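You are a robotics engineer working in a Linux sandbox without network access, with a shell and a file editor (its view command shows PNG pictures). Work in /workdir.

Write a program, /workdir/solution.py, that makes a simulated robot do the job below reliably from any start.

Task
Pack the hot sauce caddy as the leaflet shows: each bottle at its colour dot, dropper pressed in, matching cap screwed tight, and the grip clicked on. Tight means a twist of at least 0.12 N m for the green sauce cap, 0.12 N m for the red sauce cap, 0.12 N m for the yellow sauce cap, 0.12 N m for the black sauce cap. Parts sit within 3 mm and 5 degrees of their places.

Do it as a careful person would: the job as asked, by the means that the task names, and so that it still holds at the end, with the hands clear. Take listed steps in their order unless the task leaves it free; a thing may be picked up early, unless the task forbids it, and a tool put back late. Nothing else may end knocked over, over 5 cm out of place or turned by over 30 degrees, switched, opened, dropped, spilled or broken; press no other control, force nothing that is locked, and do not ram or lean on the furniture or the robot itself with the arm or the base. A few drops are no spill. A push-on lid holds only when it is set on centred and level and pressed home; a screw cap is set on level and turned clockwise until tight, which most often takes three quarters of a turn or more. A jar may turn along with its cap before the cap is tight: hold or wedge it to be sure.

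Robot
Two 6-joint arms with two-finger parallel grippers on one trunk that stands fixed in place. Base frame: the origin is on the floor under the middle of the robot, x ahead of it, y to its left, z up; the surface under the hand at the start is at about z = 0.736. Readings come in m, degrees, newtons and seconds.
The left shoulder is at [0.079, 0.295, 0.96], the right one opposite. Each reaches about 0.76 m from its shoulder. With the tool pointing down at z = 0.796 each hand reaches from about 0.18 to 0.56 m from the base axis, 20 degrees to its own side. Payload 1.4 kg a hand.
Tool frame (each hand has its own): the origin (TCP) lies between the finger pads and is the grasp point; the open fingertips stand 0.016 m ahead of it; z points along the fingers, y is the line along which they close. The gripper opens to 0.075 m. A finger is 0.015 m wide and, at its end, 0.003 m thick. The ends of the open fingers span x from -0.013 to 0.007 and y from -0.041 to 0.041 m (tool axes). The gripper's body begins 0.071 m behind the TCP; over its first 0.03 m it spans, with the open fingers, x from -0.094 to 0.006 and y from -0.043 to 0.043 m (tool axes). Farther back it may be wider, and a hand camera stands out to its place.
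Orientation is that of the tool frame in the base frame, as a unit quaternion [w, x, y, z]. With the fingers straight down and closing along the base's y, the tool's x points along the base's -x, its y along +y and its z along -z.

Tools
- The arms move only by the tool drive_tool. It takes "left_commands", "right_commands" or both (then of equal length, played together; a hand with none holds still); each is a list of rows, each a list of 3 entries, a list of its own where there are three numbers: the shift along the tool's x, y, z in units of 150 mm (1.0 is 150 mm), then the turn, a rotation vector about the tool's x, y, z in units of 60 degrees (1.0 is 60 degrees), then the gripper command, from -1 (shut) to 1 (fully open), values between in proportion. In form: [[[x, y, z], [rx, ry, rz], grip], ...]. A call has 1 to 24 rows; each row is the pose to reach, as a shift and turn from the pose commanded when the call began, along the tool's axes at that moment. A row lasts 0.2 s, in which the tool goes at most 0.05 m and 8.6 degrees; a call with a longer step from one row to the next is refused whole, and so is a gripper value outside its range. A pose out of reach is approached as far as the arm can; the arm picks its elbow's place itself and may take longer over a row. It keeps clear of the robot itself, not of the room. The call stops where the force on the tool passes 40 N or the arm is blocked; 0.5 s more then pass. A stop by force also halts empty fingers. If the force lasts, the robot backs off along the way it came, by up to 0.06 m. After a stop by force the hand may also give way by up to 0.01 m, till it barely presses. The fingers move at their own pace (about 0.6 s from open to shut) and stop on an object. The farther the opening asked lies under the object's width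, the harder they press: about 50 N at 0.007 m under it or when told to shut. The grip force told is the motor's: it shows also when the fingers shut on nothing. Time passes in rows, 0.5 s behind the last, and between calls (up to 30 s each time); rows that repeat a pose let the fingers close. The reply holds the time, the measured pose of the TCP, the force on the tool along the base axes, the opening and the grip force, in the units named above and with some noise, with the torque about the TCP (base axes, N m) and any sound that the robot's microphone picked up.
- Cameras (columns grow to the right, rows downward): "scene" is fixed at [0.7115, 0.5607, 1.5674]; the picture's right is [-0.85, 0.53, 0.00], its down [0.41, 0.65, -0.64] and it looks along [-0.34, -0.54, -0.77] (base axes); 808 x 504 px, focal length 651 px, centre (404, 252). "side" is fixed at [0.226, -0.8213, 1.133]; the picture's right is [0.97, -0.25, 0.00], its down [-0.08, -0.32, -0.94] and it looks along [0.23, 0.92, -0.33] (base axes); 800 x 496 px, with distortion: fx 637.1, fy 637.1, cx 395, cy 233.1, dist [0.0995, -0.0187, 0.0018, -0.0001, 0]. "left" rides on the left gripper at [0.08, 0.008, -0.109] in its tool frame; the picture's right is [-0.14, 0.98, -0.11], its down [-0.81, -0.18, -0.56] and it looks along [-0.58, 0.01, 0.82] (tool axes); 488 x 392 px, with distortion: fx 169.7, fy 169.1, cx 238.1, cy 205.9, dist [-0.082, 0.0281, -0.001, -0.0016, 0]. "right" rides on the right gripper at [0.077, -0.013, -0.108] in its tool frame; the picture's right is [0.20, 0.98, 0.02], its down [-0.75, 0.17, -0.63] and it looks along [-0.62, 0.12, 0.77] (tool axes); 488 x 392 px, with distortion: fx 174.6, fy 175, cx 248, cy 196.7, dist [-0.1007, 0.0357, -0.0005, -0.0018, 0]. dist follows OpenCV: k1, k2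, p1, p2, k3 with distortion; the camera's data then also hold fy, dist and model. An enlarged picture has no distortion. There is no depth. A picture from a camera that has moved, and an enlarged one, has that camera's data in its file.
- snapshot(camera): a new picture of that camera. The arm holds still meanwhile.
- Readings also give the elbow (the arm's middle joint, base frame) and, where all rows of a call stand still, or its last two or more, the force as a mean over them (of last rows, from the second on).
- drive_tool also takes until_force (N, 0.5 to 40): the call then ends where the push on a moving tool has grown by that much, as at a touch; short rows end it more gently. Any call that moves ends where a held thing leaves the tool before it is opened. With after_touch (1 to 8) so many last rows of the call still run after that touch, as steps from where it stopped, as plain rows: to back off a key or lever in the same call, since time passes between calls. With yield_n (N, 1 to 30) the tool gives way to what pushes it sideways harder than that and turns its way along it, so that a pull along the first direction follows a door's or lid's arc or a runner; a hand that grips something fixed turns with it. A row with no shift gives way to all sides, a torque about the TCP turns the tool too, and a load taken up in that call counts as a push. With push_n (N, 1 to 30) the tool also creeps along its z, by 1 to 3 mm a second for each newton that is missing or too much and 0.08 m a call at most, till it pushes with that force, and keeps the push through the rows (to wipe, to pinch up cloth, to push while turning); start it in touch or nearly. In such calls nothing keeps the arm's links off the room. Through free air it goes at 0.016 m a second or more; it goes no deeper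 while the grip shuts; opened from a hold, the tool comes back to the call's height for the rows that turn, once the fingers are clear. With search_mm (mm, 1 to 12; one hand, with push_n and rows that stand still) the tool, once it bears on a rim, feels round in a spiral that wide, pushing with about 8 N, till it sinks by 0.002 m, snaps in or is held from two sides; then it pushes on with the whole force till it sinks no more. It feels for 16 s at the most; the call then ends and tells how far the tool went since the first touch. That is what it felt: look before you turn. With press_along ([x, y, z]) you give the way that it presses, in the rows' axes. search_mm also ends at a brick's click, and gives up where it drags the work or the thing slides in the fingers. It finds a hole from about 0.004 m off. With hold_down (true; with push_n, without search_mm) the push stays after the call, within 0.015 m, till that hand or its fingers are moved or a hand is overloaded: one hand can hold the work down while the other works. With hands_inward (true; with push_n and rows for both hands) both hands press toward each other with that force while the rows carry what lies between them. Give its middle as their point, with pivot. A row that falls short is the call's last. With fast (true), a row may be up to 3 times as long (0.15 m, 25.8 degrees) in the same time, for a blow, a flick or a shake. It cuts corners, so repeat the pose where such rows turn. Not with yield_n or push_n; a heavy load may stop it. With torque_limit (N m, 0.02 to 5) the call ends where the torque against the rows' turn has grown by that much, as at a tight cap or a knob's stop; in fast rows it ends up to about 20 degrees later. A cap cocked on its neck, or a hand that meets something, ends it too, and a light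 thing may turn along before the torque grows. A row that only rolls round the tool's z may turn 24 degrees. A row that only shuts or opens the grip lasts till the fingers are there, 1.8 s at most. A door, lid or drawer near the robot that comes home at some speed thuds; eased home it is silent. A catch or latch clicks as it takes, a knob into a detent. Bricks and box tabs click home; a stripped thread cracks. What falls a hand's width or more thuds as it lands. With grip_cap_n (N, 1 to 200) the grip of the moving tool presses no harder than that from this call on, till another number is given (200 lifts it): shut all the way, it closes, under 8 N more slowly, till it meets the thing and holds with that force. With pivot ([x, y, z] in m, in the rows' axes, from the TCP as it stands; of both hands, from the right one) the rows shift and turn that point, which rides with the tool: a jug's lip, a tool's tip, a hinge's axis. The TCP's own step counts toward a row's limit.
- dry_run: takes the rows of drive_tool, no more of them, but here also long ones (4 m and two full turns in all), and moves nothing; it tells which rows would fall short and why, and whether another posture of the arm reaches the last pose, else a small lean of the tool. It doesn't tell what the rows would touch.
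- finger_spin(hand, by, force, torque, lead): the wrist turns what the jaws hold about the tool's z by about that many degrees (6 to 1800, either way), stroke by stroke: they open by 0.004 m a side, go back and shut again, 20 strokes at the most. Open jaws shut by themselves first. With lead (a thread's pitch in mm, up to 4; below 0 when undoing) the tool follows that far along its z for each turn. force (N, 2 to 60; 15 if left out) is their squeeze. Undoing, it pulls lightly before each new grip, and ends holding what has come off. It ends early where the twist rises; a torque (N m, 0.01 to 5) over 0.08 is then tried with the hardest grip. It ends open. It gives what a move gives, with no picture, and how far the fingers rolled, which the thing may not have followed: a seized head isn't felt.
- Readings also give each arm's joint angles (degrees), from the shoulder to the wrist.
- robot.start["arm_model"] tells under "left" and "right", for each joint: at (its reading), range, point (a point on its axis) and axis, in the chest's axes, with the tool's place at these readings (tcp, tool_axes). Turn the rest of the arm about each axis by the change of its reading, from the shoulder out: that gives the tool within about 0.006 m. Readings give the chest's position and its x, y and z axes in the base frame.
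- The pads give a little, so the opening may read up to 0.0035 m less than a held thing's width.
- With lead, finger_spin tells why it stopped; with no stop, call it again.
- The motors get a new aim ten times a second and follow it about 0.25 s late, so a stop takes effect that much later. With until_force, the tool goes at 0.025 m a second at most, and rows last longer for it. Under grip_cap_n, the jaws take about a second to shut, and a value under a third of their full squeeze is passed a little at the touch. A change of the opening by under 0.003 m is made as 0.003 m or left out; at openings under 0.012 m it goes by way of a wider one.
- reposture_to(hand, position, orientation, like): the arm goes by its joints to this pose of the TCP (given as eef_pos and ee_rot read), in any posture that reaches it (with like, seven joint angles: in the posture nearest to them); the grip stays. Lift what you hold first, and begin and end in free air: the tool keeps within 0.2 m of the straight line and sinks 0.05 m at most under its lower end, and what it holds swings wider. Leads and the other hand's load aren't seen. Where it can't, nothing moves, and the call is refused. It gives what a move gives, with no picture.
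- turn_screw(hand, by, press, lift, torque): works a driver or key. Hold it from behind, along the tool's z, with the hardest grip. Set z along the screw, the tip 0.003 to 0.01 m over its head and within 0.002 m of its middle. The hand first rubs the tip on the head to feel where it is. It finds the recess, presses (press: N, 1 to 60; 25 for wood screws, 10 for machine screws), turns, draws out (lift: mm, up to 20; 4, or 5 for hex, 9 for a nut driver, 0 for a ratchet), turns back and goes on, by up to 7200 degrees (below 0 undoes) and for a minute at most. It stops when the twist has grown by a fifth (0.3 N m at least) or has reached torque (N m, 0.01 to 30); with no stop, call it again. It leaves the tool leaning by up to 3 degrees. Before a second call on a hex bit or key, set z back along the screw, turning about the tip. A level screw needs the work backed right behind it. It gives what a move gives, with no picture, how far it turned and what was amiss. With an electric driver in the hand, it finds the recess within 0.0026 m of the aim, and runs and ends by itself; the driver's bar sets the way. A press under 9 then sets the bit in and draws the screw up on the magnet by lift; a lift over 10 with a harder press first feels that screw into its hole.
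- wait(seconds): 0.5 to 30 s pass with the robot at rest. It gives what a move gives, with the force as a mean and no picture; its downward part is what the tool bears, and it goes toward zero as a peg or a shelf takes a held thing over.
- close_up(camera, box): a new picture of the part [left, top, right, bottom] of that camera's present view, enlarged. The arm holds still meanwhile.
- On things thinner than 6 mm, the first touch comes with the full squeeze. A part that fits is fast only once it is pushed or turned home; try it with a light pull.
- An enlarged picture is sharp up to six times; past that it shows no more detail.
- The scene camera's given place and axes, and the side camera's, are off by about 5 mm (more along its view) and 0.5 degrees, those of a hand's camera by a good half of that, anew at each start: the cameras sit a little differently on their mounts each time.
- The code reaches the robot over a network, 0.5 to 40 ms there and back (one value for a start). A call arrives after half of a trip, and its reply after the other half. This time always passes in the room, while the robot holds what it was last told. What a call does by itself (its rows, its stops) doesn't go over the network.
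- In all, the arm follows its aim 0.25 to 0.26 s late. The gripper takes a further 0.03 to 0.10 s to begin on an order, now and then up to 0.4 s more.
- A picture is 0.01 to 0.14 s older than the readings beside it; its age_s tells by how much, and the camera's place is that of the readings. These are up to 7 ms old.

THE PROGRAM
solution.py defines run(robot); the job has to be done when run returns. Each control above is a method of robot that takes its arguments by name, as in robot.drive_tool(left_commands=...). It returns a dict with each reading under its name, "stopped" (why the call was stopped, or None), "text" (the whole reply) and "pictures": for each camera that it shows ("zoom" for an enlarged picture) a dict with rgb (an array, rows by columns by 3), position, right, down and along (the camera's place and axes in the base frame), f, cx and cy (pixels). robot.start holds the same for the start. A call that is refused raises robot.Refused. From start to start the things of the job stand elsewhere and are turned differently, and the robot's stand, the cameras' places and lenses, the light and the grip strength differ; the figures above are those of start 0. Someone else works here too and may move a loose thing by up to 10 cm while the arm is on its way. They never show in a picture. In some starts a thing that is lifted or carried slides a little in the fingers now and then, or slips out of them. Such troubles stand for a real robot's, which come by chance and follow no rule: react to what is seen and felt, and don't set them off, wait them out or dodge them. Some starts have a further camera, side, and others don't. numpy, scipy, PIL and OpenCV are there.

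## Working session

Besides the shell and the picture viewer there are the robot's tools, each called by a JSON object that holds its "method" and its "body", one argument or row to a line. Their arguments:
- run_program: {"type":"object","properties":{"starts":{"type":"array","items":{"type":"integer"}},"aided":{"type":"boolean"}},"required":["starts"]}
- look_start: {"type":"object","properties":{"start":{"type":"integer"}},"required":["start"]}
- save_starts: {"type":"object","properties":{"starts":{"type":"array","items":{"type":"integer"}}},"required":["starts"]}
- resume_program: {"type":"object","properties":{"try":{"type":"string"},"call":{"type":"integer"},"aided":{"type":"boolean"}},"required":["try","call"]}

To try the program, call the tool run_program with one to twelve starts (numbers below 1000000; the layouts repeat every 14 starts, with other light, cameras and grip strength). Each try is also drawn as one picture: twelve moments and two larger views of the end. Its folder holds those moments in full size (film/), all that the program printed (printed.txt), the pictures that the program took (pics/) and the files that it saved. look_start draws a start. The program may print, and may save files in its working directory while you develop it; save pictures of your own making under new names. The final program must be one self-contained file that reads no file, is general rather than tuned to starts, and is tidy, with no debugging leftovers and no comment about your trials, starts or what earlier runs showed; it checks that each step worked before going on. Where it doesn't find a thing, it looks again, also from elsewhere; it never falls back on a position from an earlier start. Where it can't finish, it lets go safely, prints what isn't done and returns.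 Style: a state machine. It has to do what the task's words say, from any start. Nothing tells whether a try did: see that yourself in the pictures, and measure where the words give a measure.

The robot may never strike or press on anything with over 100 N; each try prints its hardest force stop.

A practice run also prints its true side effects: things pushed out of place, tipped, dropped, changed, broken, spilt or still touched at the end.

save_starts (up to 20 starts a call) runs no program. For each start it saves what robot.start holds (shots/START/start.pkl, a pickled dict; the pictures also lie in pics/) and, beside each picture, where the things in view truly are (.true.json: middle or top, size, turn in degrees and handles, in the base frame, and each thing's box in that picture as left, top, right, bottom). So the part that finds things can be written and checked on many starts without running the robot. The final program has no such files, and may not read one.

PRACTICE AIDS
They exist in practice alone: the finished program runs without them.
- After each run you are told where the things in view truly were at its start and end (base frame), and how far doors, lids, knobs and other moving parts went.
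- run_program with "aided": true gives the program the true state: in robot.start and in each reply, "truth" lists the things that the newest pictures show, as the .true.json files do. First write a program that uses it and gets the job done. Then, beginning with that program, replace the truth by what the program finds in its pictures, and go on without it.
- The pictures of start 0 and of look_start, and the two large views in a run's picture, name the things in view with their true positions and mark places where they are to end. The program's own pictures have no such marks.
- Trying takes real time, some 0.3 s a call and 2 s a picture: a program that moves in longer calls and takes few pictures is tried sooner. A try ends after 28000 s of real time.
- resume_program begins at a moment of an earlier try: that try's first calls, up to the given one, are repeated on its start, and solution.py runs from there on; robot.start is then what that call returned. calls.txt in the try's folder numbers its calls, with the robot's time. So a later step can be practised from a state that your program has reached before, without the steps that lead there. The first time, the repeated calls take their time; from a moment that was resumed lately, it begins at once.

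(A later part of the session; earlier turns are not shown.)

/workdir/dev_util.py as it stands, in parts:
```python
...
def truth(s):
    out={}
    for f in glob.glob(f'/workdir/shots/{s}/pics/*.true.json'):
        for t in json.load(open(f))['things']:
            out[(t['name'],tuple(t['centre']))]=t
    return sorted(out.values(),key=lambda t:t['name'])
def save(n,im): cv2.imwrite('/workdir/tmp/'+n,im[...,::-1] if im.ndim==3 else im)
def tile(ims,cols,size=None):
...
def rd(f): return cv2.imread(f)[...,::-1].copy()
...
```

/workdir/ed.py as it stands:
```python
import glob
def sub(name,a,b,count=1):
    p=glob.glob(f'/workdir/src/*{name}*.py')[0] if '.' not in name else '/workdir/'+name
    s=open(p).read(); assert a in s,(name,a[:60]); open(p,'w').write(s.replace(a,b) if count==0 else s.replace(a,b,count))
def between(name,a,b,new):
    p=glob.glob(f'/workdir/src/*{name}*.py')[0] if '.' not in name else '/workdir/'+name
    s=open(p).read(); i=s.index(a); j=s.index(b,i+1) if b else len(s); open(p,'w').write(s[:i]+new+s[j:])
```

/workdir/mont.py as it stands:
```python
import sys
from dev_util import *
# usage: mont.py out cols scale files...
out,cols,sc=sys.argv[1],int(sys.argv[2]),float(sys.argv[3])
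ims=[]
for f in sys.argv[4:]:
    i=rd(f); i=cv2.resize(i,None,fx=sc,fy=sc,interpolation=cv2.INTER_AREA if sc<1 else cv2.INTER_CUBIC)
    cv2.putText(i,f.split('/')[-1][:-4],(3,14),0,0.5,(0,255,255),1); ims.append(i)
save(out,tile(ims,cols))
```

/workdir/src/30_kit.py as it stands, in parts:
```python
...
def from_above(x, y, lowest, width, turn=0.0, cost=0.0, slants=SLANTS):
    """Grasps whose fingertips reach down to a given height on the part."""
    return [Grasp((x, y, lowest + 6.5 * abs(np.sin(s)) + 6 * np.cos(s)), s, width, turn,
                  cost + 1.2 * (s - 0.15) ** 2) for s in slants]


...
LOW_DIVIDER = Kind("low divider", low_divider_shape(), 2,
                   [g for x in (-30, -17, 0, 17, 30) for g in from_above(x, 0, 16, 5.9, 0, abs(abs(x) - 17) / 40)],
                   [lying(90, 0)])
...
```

```bash
cd /workdir && cut -c1-200 runs/014_start11/log.txt | head -42; cd runs/014_start11/fits; python3 ../../../mont.py a.png 3 .9 $(ls | tail -n 6)
```

```text
[1] route left short 0.0 [30.0 30.0]
[3]   fit#1 left other merit 1.00 share 1.00 n 108 [-1.2  1.3  2.2]
[4] route right short 0.0 [30.0 30.0]
[6]   fit#2 right other merit 1.00 share 1.00 n 108 [0.3 0.2 0.0]
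[7]   fit#3 scene caddy merit 0.97 share 1.00 n 437 [-4.4  4.3  6.2]
[8]   fit#4 scene tall divider merit 0.93 share 1.00 n 222 [ 0.4  0.4 -1.0]
[9]   fit#5 scene green bottle merit 0.83 share 1.00 n 150 [ 0.2 -0.0 -0.2]
[9]   fit#6 scene red bottle merit 0.85 share 1.00 n 147 [ 0.7 -0.0  0.3]
[10]   fit#7 scene yellow bottle merit 0.84 share 0.79 n 120 [0.0 0.5 0.4]
[10]   fit#8 scene black bottle merit 0.79 share 0.53 n 79 [ 0.3  0.6 -0.9]
[11]   fit#9 side caddy merit 0.96 share 1.00 n 368 [ 5.9 -2.4 -0.5]
[12]   fit#10 side tall divider merit 0.95 share 0.82 n 188 [ 0.5  0.5 -0.8]
[13]   fit#11 side green bottle merit 0.72 share 0.66 n 99 [-0.6  0.9 -1.0]
[14]   fit#12 side red bottle merit 0.82 share 1.00 n 155 [-0.9  0.9 -1.2]
[15]   fit#13 side black bottle merit 0.68 share 0.55 n 85 [-0.0 -0.0  0.2]
[16]   fit#14 left caddy merit 0.94 share 1.00 n 395 [-3.0 -5.4 -6.1]
[17]   fit#15 left tall divider merit 0.96 share 1.00 n 221 [0.2 0.3 0.1]
[18]   fit#16 left green bottle merit 0.77 share 0.41 n 61 [-0.4  0.7  0.5]
[19]   fit#17 left red bottle merit 0.82 share 0.96 n 142 [ 0.1 -0.2 -0.2]
[20]   fit#18 left yellow bottle merit 0.84 share 1.00 n 149 [-0.3  1.0 -0.6]
[21]   fit#19 left black bottle merit 0.74 share 1.00 n 147 [-0.4 -0.0  0.1]
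[22]   fit#20 right caddy merit 0.96 share 1.00 n 382 [  0.4 -16.1 -19.0]
[23]   fit#21 right tall divider merit 0.90 share 0.83 n 190 [-0.4 -0.7  0.4]
[24]   fit#22 right green bottle merit 0.87 share 0.70 n 105 [-0.2  0.1  0.2]
[24]   fit#23 right red bottle merit 0.87 share 1.00 n 154 [ 0.1  0.0 -0.0]
[24]   fit#24 right black bottle merit 0.82 share 0.54 n 83 [ 0.4  0.2 -0.1]
[24] scale 0.9886363636363636 0.9867674724507921 level 0.7452410668401667
[24] low divider right 4.467186812834356 [-30.0   0.0  23.0] 10.0 0.005900000000000001
[24] route right short 0.0 [30.0  1.1]
[27]   fit#25 right low divider merit 0.91 share 1.00 n 181 [-3.3  2.2 -3.4]
[28]   fit#26 scene low divider merit 0.70 share 0.45 n 83 [ 2.4 -0.4  1.2]
[29]   fit#27 side low divider merit 0.81 share 0.95 n 181 [ 0.7 -1.4  3.0]
[35] take low divider [ 486.2 -155.7  778.1] yaw 100.5 tilt 0.1 | true [ 487.0 -156.0  777.0] yaw 100.0 tilt 7 miss 0.9 gap 12.1 of 5.8
[35] Traceback (most recent call last):
  File "solution.py", line 28, in run
    insert(st,w,st.low,st.caddy,pose(rot(2,np.pi/2),(0,0,FLOOR*s)),(RIM-FLOOR)*s,.024)
    ~~~~~~^^^^^^^^^^^^^^^^^^^^^^^^^^^^^^^^^^^^^^^^^^^^^^^^^^^^^^^^^^^^^^^^^^^^^^^^^^^^
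  File "solution.py", line 17, in insert
    w.take(part,p,rise); a=w.arm
    ~~~~~~^^^^^^^^^^^^^
  File "/workdir/src/70_skills.py", line 65, in take
    raise Trouble(f"the fingers missed the {part}")
```

View /workdir/tmp/a.png

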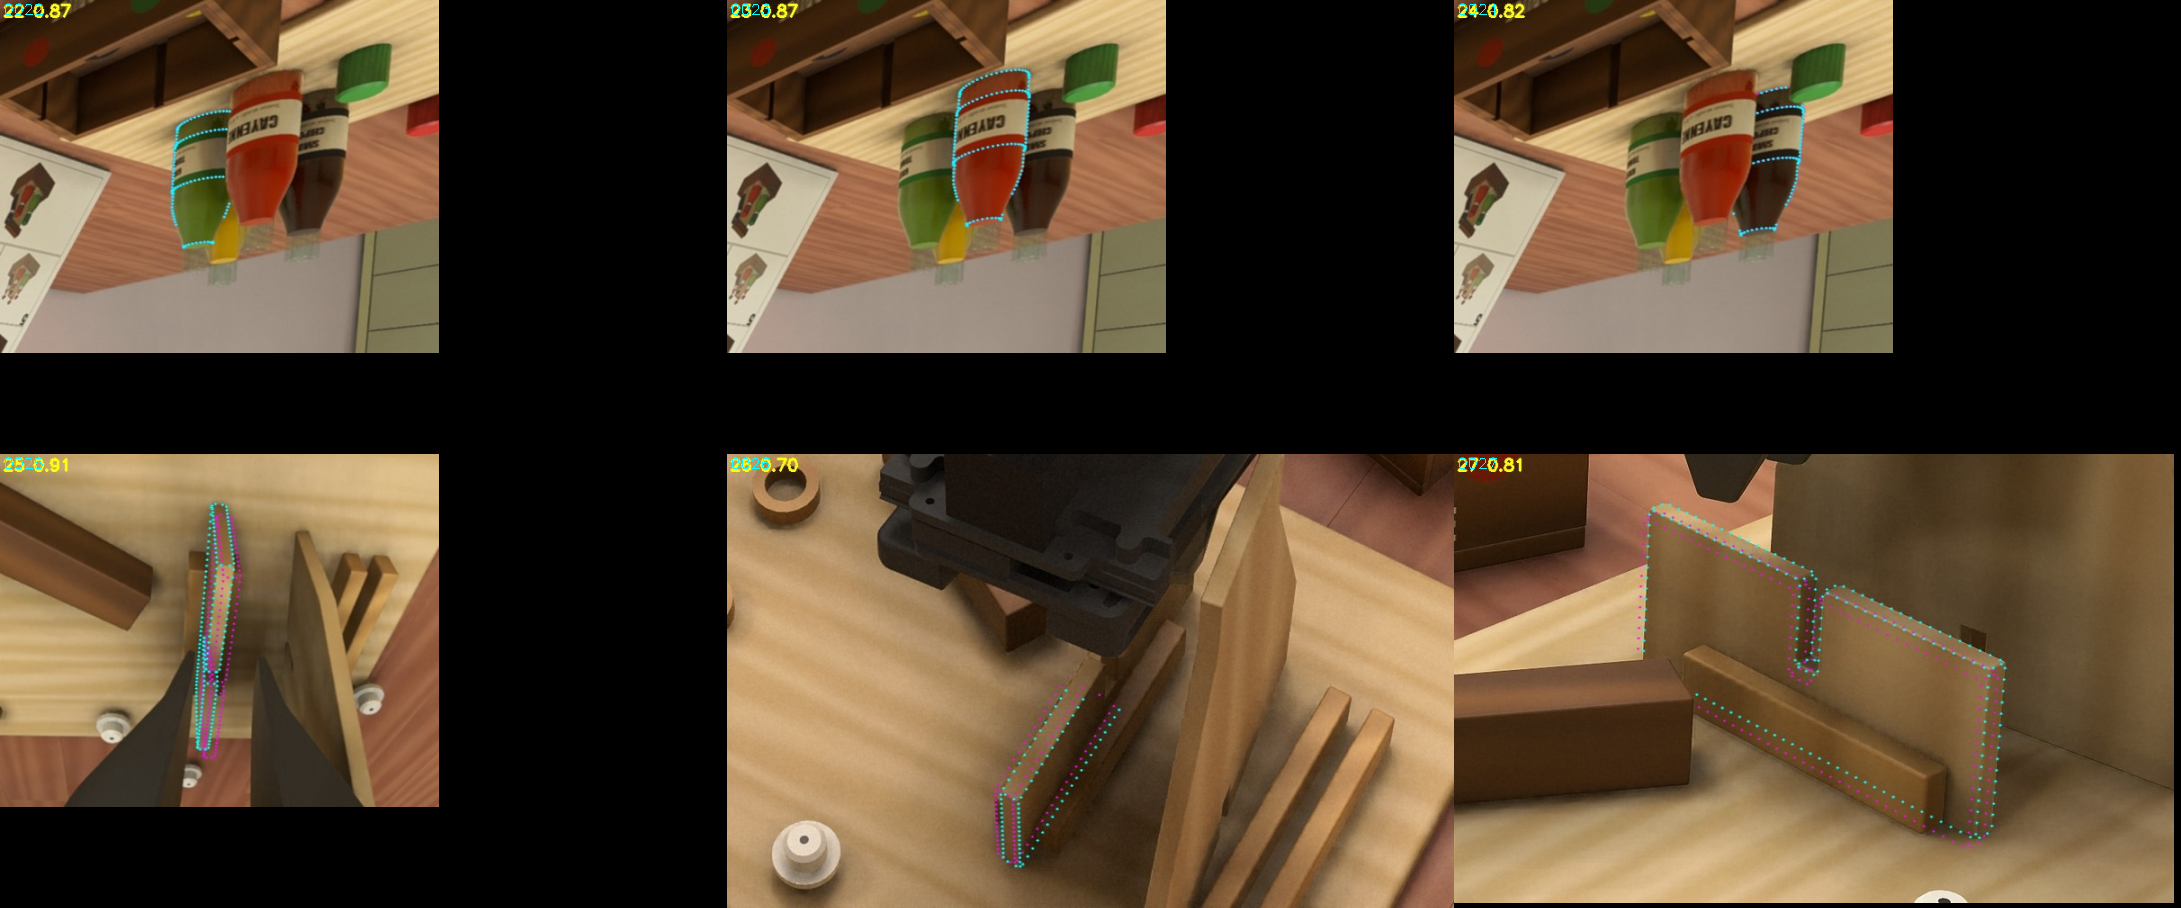

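```bash
cd /workdir && cat > m.py <<'E'
import sys,os
from dev_util import *
# m.py run cols width ids/files...
run,cols,w=sys.argv[1],int(sys.argv[2]),int(sys.argv[3]); ims=[]
d=(glob.glob(f'/workdir/runs/{run}') or [run])[0]
for f in sys.argv[4:]:
    i=rd(f'{d}/fits/{int(f):04d}.jpg' if f.isdigit() else f'{d}/{f}'); k=min(w/i.shape[1],.72*w/i.shape[0])
    ims.append(cv2.resize(i,None,fx=k,fy=k,interpolation=cv2.INTER_AREA if k<1 else cv2.INTER_CUBIC))
save('a.png',tile(ims,cols))
E
python3 - <<'E'
from ed import *
sub('kit','for x in (-30, -17, 0, 17, 30) for g in from_above(x, 0, 16,','for x in (-44, -30, -17, 17, 30, 44) for g in from_above(x, 0, 23,')
E
```

```text
(no output)
```

{"method": "run_program", "body": {
  "starts": [11],
  "aided": true
}}

```text
start 11: the program ran to its end; ended at 172 s after 216 calls; force stops 0; side effects: sauce green is still touched; sauce handle is still touched; picture: runs/015_start11/film.png
truly, at the start (base frame, m): sauce caddy middle [0.452, 0.043, 0.771], turned -5.0 degrees; low divider middle [0.486, -0.156, 0.776], turned 101.0 degrees; tall divider middle [0.534, -0.161, 0.841], turned 109.0 degrees; green sauce bottle middle [0.497, 0.26, 0.822], turned -138.0 degrees; red sauce bottle middle [0.442, 0.228, 0.822], turned 7.0 degrees; yellow sauce bottle middle [0.509, 0.339, 0.822], turned -63.0 degrees; black sauce bottle middle [0.434, 0.295, 0.822], turned -7.0 degrees; caddy grip middle [0.413, -0.134, 0.766], turned -19.0 degrees; dropper insert middle [0.45, -0.249, 0.762], turned 20.0 degrees; green sauce cap middle [0.39, 0.243, 0.769], turned -74.0 degrees; dropper insert middle [0.597, -0.189, 0.762], turned -102.0 degrees; red sauce cap middle [0.391, 0.4, 0.759], turned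 129.0 degrees; dropper insert middle [0.32, -0.209, 0.754], turned -29.0 degrees; yellow sauce cap middle [0.312, 0.3, 0.769], turned 114.0 degrees; dropper insert middle [0.513, -0.313, 0.752], turned 151.0 degrees; black sauce cap middle [0.306, 0.201, 0.769], turned -81.0 degrees
truly, at the end (base frame, m): sauce caddy middle [0.429, 0.003, 0.771], turned 10.0 degrees; low divider middle [0.436, -0.002, 0.779], turned -54.0 degrees; tall divider middle [0.428, -0.001, 0.867], turned -170.0 degrees; green sauce bottle middle [0.417, 0.026, 0.894], turned -111.0 degrees; red sauce bottle middle [0.442, 0.228, 0.822], turned 7.0 degrees; yellow sauce bottle middle [0.509, 0.339, 0.822], turned -63.0 degrees; black sauce bottle middle [0.434, 0.295, 0.822], turned -7.0 degrees; caddy grip middle [0.407, -0.136, 0.766], turned -18.0 degrees; dropper insert middle [0.445, -0.251, 0.762], turned 20.0 degrees; green sauce cap middle [0.39, 0.243, 0.769], turned -74.0 degrees; dropper insert middle [0.591, -0.189, 0.762], turned -101.0 degrees; red sauce cap middle [0.391, 0.4, 0.759], turned 129.0 degrees; dropper insert middle [0.315, -0.211, 0.754], turned -35.0 degrees; yellow sauce cap middle [0.312, 0.3, 0.769], turned 114.0 degrees; dropper insert middle [0.513, -0.313, 0.752], turned 151.0 degrees; black sauce cap middle [0.306, 0.201, 0.769], turned -81.0 degrees
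           ~~~~~~^^^^^^^^^^^^^^^^^^^^^^^^^^^^^^^^^^^^^^^^^^^^^^^^^^^^^^^^^^^^^^^^^^^^^^^^^^^^^^^^^^^^^^^^^^^^^^^^^^^^^^^^
  File "solution.py", line 18, in insert
    seat=w.line_up(base,seat,depth+.003,tol)
  File "/workdir/src/70_skills.py", line 113, in line_up
    raise Trouble(f"the {part} or the {base} isn't where it was")
<run_path>.Trouble: the green bottle or the caddy isn't where it was
```

```bash
cd /workdir && grep -v -e 'fit#' -e route runs/015_start11/log.txt | cut -c1-210 | head -100
```

```text
[24] scale 0.9886363636363636 0.9868032157383848 level 0.7452230706179024
[24] low divider right 4.420647195555815 [-30.0   0.0  30.0] 10.0 0.005900000000000001
[34] take low divider [ 486.2 -155.7  778.1] yaw 100.5 tilt 0.1 | true [ 485.0 -156.0  777.0] yaw 100.0 tilt 5 miss 0.8 gap 5.2 of 5.8
[35] weight 0.59 [-1.2 -0.0 -1.7]
[38] held low divider [ 484.3 -155.4  799.9] yaw 100.7 tilt 4.6 | true [ 484.0 -156.0  798.0] yaw 101.0 tilt 5 [-5.1  0.2  0.4] [ 0.2  3.0 -0.1]
[46] line_up 4.67 low divider [454.0  44.9 837.0] yaw -94.8 tilt 1.9 | true [455.0  42.0 835.0] yaw -95.0 tilt 2 || caddy [451.6  43.3 772.1] yaw -5.5 tilt 0.2 | true [452.0  43.0 771.0] yaw -5.0 tilt 0
[64] line_up 1.62 low divider [450.6  42.5 822.9] yaw -95.5 tilt 0.7 | true [451.0  39.0 821.0] yaw -96.0 tilt 1 || caddy [451.6  43.3 772.2] yaw -5.5 tilt 0.2 | true [452.0  43.0 771.0] yaw -5.0 tilt 0
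[82] line_up 0.64 low divider [451.2  43.1 823.8] yaw -95.4 tilt 0.5 | true [452.0  40.0 821.0] yaw -96.0 tilt 1 || caddy [451.6  43.4 772.2] yaw -5.5 tilt 0.2 | true [452.0  43.0 771.0] yaw -5.0 tilt 0
[89] line_up 0.38 low divider [451.3  43.3 824.4] yaw -95.4 tilt 0.5 | true [452.0  40.0 822.0] yaw -96.0 tilt 1 || caddy [451.6  43.4 772.2] yaw -5.5 tilt 0.2 | true [452.0  43.0 771.0] yaw -5.0 tilt 0
[90] h 43.0 [ 1.0 -0.5 46.2] [ 0.3 -0.4  0.1] [-1.0  0.1  6.0]
[91] h 35.0 [ 0.9 -0.6 45.8] [ 0.3 -0.3  0.1] [-0.4  1.3  7.0]
[92] h 23.5 [ 0.7 -0.5 44.7] [ 0.4 -0.2  0.1] [ 1.2  2.1 13.7]
[93] h 0.0 [-0.3 -0.1 43.5] [1.0 0.6 0.0] [-1.2  1.4 18.9]
[94] h -4.0 [-2.2  0.6 42.0] [ 1.2  1.2 -0.2] [-2.3  0.7 18.8]
[95] f 8 [-1.9  0.3 43.7] [ 1.2  1.2 -0.2] [1.0 1.6 8.4]
[96] f 16 [-0.5  0.5 42.1] [ 1.6  0.5 -0.2] [ 1.3  3.6 17.2]
[106] end [-1.3  1.2 45.1] [ 2.0  0.6 -0.2] low divider [452.4  44.4 819.7] yaw -95.6 tilt 1.9 | true [450.0  25.0 800.0] yaw -98.0 tilt 35 caddy [451.7  43.3 772.2] yaw -5.5 tilt 0.2 | true [452.0  43.0 771.0]
[106] tall divider right 1.3407582372728843 [  0.0   0.0 160.4] 29.999999999999996 0.049600000000000005
[117] take tall divider [ 527.9 -161.9  841.3] yaw 109.7 tilt 0.3 | true [ 528.0 -162.0  841.0] yaw 110.0 tilt 0 miss 0.7 gap 48.6 of 48.8
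[118] weight 0.91 [-2.4 -0.9 -5.0]
[119] weight 1.21 [-0.6 -0.4 -1.3]
[122] held tall divider [ 526.6 -162.0  863.4] yaw 109.7 tilt 0.6 | true [ 527.0 -162.0  863.0] yaw 110.0 tilt 0 [ 0.4 -0.0 -0.1] [ 0.1 -1.1  0.6]
[129] line_up 7.42 tall divider [452.1  39.6 902.6] yaw 173.3 tilt 1.0 | true [451.0  40.0 902.0] yaw 173.0 tilt 1 || caddy [451.6  43.3 771.5] yaw -5.5 tilt 0.4 | true [452.0  43.0 771.0] yaw -5.0 tilt 0
[147] line_up 1.65 tall divider [452.2  42.1 890.0] yaw 174.2 tilt 0.1 | true [451.0  42.0 890.0] yaw 174.0 tilt 0 || caddy [451.5  43.2 771.3] yaw -5.5 tilt 0.4 | true [452.0  43.0 771.0] yaw -5.0 tilt 0
[159] line_up 0.91 tall divider [452.2  42.5 887.7] yaw 174.4 tilt 0.2 | true [451.0  42.0 888.0] yaw 175.0 tilt 0 || caddy [451.5  43.3 771.3] yaw -5.4 tilt 0.4 | true [452.0  43.0 771.0] yaw -5.0 tilt 0
[167] line_up 0.30 tall divider [451.6  43.0 887.9] yaw 174.5 tilt 0.4 | true [451.0  43.0 888.0] yaw 175.0 tilt 0 || caddy [451.5  43.2 771.3] yaw -5.4 tilt 0.4 | true [452.0  43.0 771.0] yaw -5.0 tilt 0
[168] h 43.0 [ 0.9  0.1 43.4] [-0.0 -0.1 -0.1] [-0.2 -0.4  0.1]
[169] h 35.0 [ 0.7 -0.0 34.4] [ 0.0 -0.1 -0.1] [5.1 3.0 1.1]
[170] h 23.5 [ 0.1 -0.5 30.1] [-0.2  0.2  0.0] [4.2 2.9 2.4]
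[171] h 0.0 [-0.8 -4.6 26.9] [-1.4  0.8 -0.1] [-0.1 -0.9 13.0]
[172] h -4.0 [-1.5 -9.1 26.5] [-2.3  1.1  0.1] [-0.8 -1.1 13.5]
[173] f 8 [-0.4 -9.9 27.5] [-2.4  0.9  0.1] [-0.0 -0.3  7.0]
[174] f 16 [ 0.3 -9.2 25.9] [-2.2  0.8  0.1] [-0.3 -1.0 14.3]
[185] end [ 0.0 -4.6 29.5] [-0.5  0.9  2.2] tall divider [451.3  47.3 867.4] yaw 176.7 tilt 0.7 | true [450.0  45.0 868.0] yaw 175.0 tilt 1 caddy [451.7  43.3 771.2] yaw -5.5 tilt 0.4 | true [452.0  43.0 771.0]
[185] green bottle right 3.1562244984466172 [  0.0   0.0 125.6] 59.99999999999999 0.021
[199] take green bottle [497.3 259.5 821.6] yaw -138.6 tilt 0.6 | true [497.0 260.0 822.0] yaw -138.0 tilt 0 miss 2.5 gap 22.2 of 20.7
[200] weight 1.31 [ -2.9  -4.1 -11.8]
[201] weight 2.18 [-1.6 -2.4 -5.9]
[202] weight 2.49 [-1.5 -1.1  1.1]
[206] held green bottle [492.9 258.9 836.2] yaw -136.5 tilt 0.9 | true [494.0 258.0 836.0] yaw -137.0 tilt 1 [-1.3  0.1 -1.1] [ 0.8  0.1 -1.0]
[216] Traceback (most recent call last):
  File "solution.py", line 30, in run
    for c,cell in zip(COLOURS,CELLS): insert(st,w,st.bottles[c],st.caddy,pose(p=np.array([*cell,1])*(DOT_X,DOT_Y,FLOOR)*s),(RIM-FLOOR)*s,.015,.8*MM)
                                      ~~~~~~^^^^^^^^^^^^^^^^^^^^^^^^^^^^^^^^^^^^^^^^^^^^^^^^^^^^^^^^^^^^^^^^^^^^^^^^^^^^^^^^^^^^^^^^^^^^^^^^^^^^^^^^
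  File "solution.py", line 18, in insert
    seat=w.line_up(base,seat,depth+.003,tol)
  File "/workdir/src/70_skills.py", line 113, in line_up
    raise Trouble(f"the {part} or the {base} isn't where it was")
<run_path>.Trouble: the green bottle or the caddy isn't where it was
```

```bash
cd /workdir && grep -e 'fit#' runs/015_start11/log.txt | sed -n 25,54p | cut -c1-110; python3 m.py '015*' 3 520 28 29 30 50 52 54; python3 -c "
from dev_util import *
for s in range(14):
    t={x['name']:x['size'] for x in truth(s)}; k=t['tall divider'][2]/.176
    print(s,round(k,3),*[np.round(np.array(t[n])/k*1000,1) for n in('low divider','tall divider','sauce caddy','caddy grip','red sauce bottle')])"
```

```text
[27]   fit#25 right low divider merit 0.90 share 1.00 n 182 [-3.3  2.2 -3.3]
[28]   fit#26 scene low divider merit 0.69 share 0.58 n 107 [ 2.4 -0.5  1.2]
[29]   fit#27 side low divider merit 0.81 share 0.95 n 181 [ 0.8 -1.5  3.1]
[36]   fit#28 right low divider merit 0.87 share 0.45 n 81 [0.8 0.4 0.5]
[37]   fit#29 scene low divider merit 0.75 share 0.37 n 68 [-0.2  0.1 -0.3]
[38]   fit#30 side low divider merit 0.94 share 0.84 n 159 [-0.2  0.3 -1.0]
[41]   fit#31 right caddy merit 0.95 share 0.87 n 395 [-3.4  4.2  3.5]
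[42]   fit#32 right low divider merit 0.75 share 0.44 n 80 [-1.0  2.4  3.3]
[43]   fit#33 scene caddy merit 0.92 share 0.82 n 359 [ 1.3 -1.1 -0.0]
[43]   fit#34 scene low divider merit 0.54 share 0.37 n 68 [ 0.2 -1.4  0.8]
[44]   fit#35 side caddy merit 0.96 share 0.93 n 343 [-0.0 -0.2  0.1]
[45]   fit#36 side low divider merit 0.46 share 0.73 n 132 [ 0.1  4.0 -2.8]
[46]   fit#37 left low divider merit 0.88 share 0.81 n 154 [-0.6  1.8 -2.6]
[59]   fit#38 right caddy merit 0.96 share 0.83 n 371 [-0.1  0.5  0.7]
[60]   fit#39 right low divider merit 0.66 share 0.36 n 66 [0.1 0.1 0.2]
[61]   fit#40 scene caddy merit 0.92 share 0.75 n 327 [0.2 0.0 0.0]
[61]   fit#41 scene low divider merit 0.56 share 0.43 n 80 [ 0.7 -2.2 -0.9]
[62]   fit#42 side caddy merit 0.95 share 0.91 n 337 [-0.0 -0.1  0.1]
[63]   fit#43 side low divider merit 0.53 share 0.73 n 132 [-0.2  0.4 -0.7]
[64]   fit#44 left low divider merit 0.88 share 0.82 n 149 [-0.3  0.3 -0.8]
[77]   fit#45 right caddy merit 0.95 share 0.83 n 372 [-0.1  0.3  0.2]
[78]   fit#46 right low divider merit 0.67 share 0.36 n 67 [-0.0  0.1  0.1]
[79]   fit#47 scene caddy merit 0.91 share 0.76 n 331 [ 0.1 -0.0  0.0]
[79]   fit#48 scene low divider merit 0.17 share 0.45 n 83 [ 0.1 -0.2 -0.2]
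[80]   fit#49 side caddy merit 0.96 share 0.92 n 338 [-0.0 -0.2  0.1]
[81]   fit#50 side low divider merit 0.54 share 0.75 n 135 [-0.0  0.2 -0.2]
[82]   fit#51 left low divider merit 0.89 share 0.82 n 149 [-0.1  0.1 -0.2]
[84]   fit#52 right caddy merit 0.95 share 0.83 n 370 [0.1 0.1 0.1]
[85]   fit#53 right low divider merit 0.75 share 0.36 n 66 [-0.1  0.1  0.1]
[86]   fit#54 scene caddy merit 0.90 share 0.76 n 332 [-0.0 -0.0  0.0]
0 0.949 [110.7   6.3  46.4] [123.3   6.3 176. ] [131.7 120.1  54.8] [84.3 22.1 24.2] [ 44.3  44.3 138.1]
1 0.943 [110.3   6.4  45.6] [123.    6.4 176. ] [131.5 119.8  55.1] [83.8 22.3 24.4] [ 43.5  43.5 137.8]
2 0.943 [111.3   6.4  46.7] [123.    6.4 176. ] [132.5 119.8  55.1] [83.8 22.3 24.4] [ 44.5  44.5 138.9]
3 0.96 [111.4   6.2  45.8] [122.9   6.2 176. ] [132.3 119.8  55.2] [84.4 21.9 24. ] [ 43.7  43.7 138.5]
4 1.074 [110.8   5.6  45.6] [122.9   5.6 176. ] [132.2 120.1  54.9] [83.8 22.3 24.2] [ 43.8  43.8 137.8]
5 1.051 [111.3   5.7  45.7] [122.7   5.7 176. ] [132.2 119.9  55.2] [84.7 21.9 23.8] [ 43.8  43.8 137.9]
6 0.949 [110.7   6.3  46.4] [122.3   6.3 176. ] [131.7 120.1  54.8] [83.3 22.1 24.2] [ 44.3  44.3 138.1]
7 1.011 [110.7   5.9  46.5] [122.6   5.9 176. ] [132.5 120.6  55.4] [84.  21.8 23.7] [ 44.5  44.5 138.4]
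8 0.994 [110.6   6.   46.3] [122.7   6.  176. ] [131.7 119.7  55.3] [83.5 22.1 24.1] [ 44.3  44.3 137.8]
9 1.057 [110.7   5.7  45.4] [122.1   5.7 176. ] [131.5 120.2  54.9] [84.2 21.8 23.7] [ 43.5  43.5 137.2]
10 1.0 [111.   6.  46.] [123.   6. 176.] [132. 120.  55.] [84. 22. 24.] [ 44.  44. 138.]
11 0.989 [111.3   6.1  46.5] [123.4   6.1 176. ] [132.5 120.4  54.6] [84.  22.3 24.3] [ 44.5  44.5 138.6]
12 0.926 [111.2   6.5  46.4] [123.1   6.5 176. ] [131.7 119.9  55.1] [84.2 21.6 23.8] [ 44.3  44.3 138.2]
13 0.966 [110.8   6.2  45.6] [123.2   6.2 176. ] [131.5 120.1  54.9] [83.9 21.7 23.8] [ 43.5  43.5 137.7]
```

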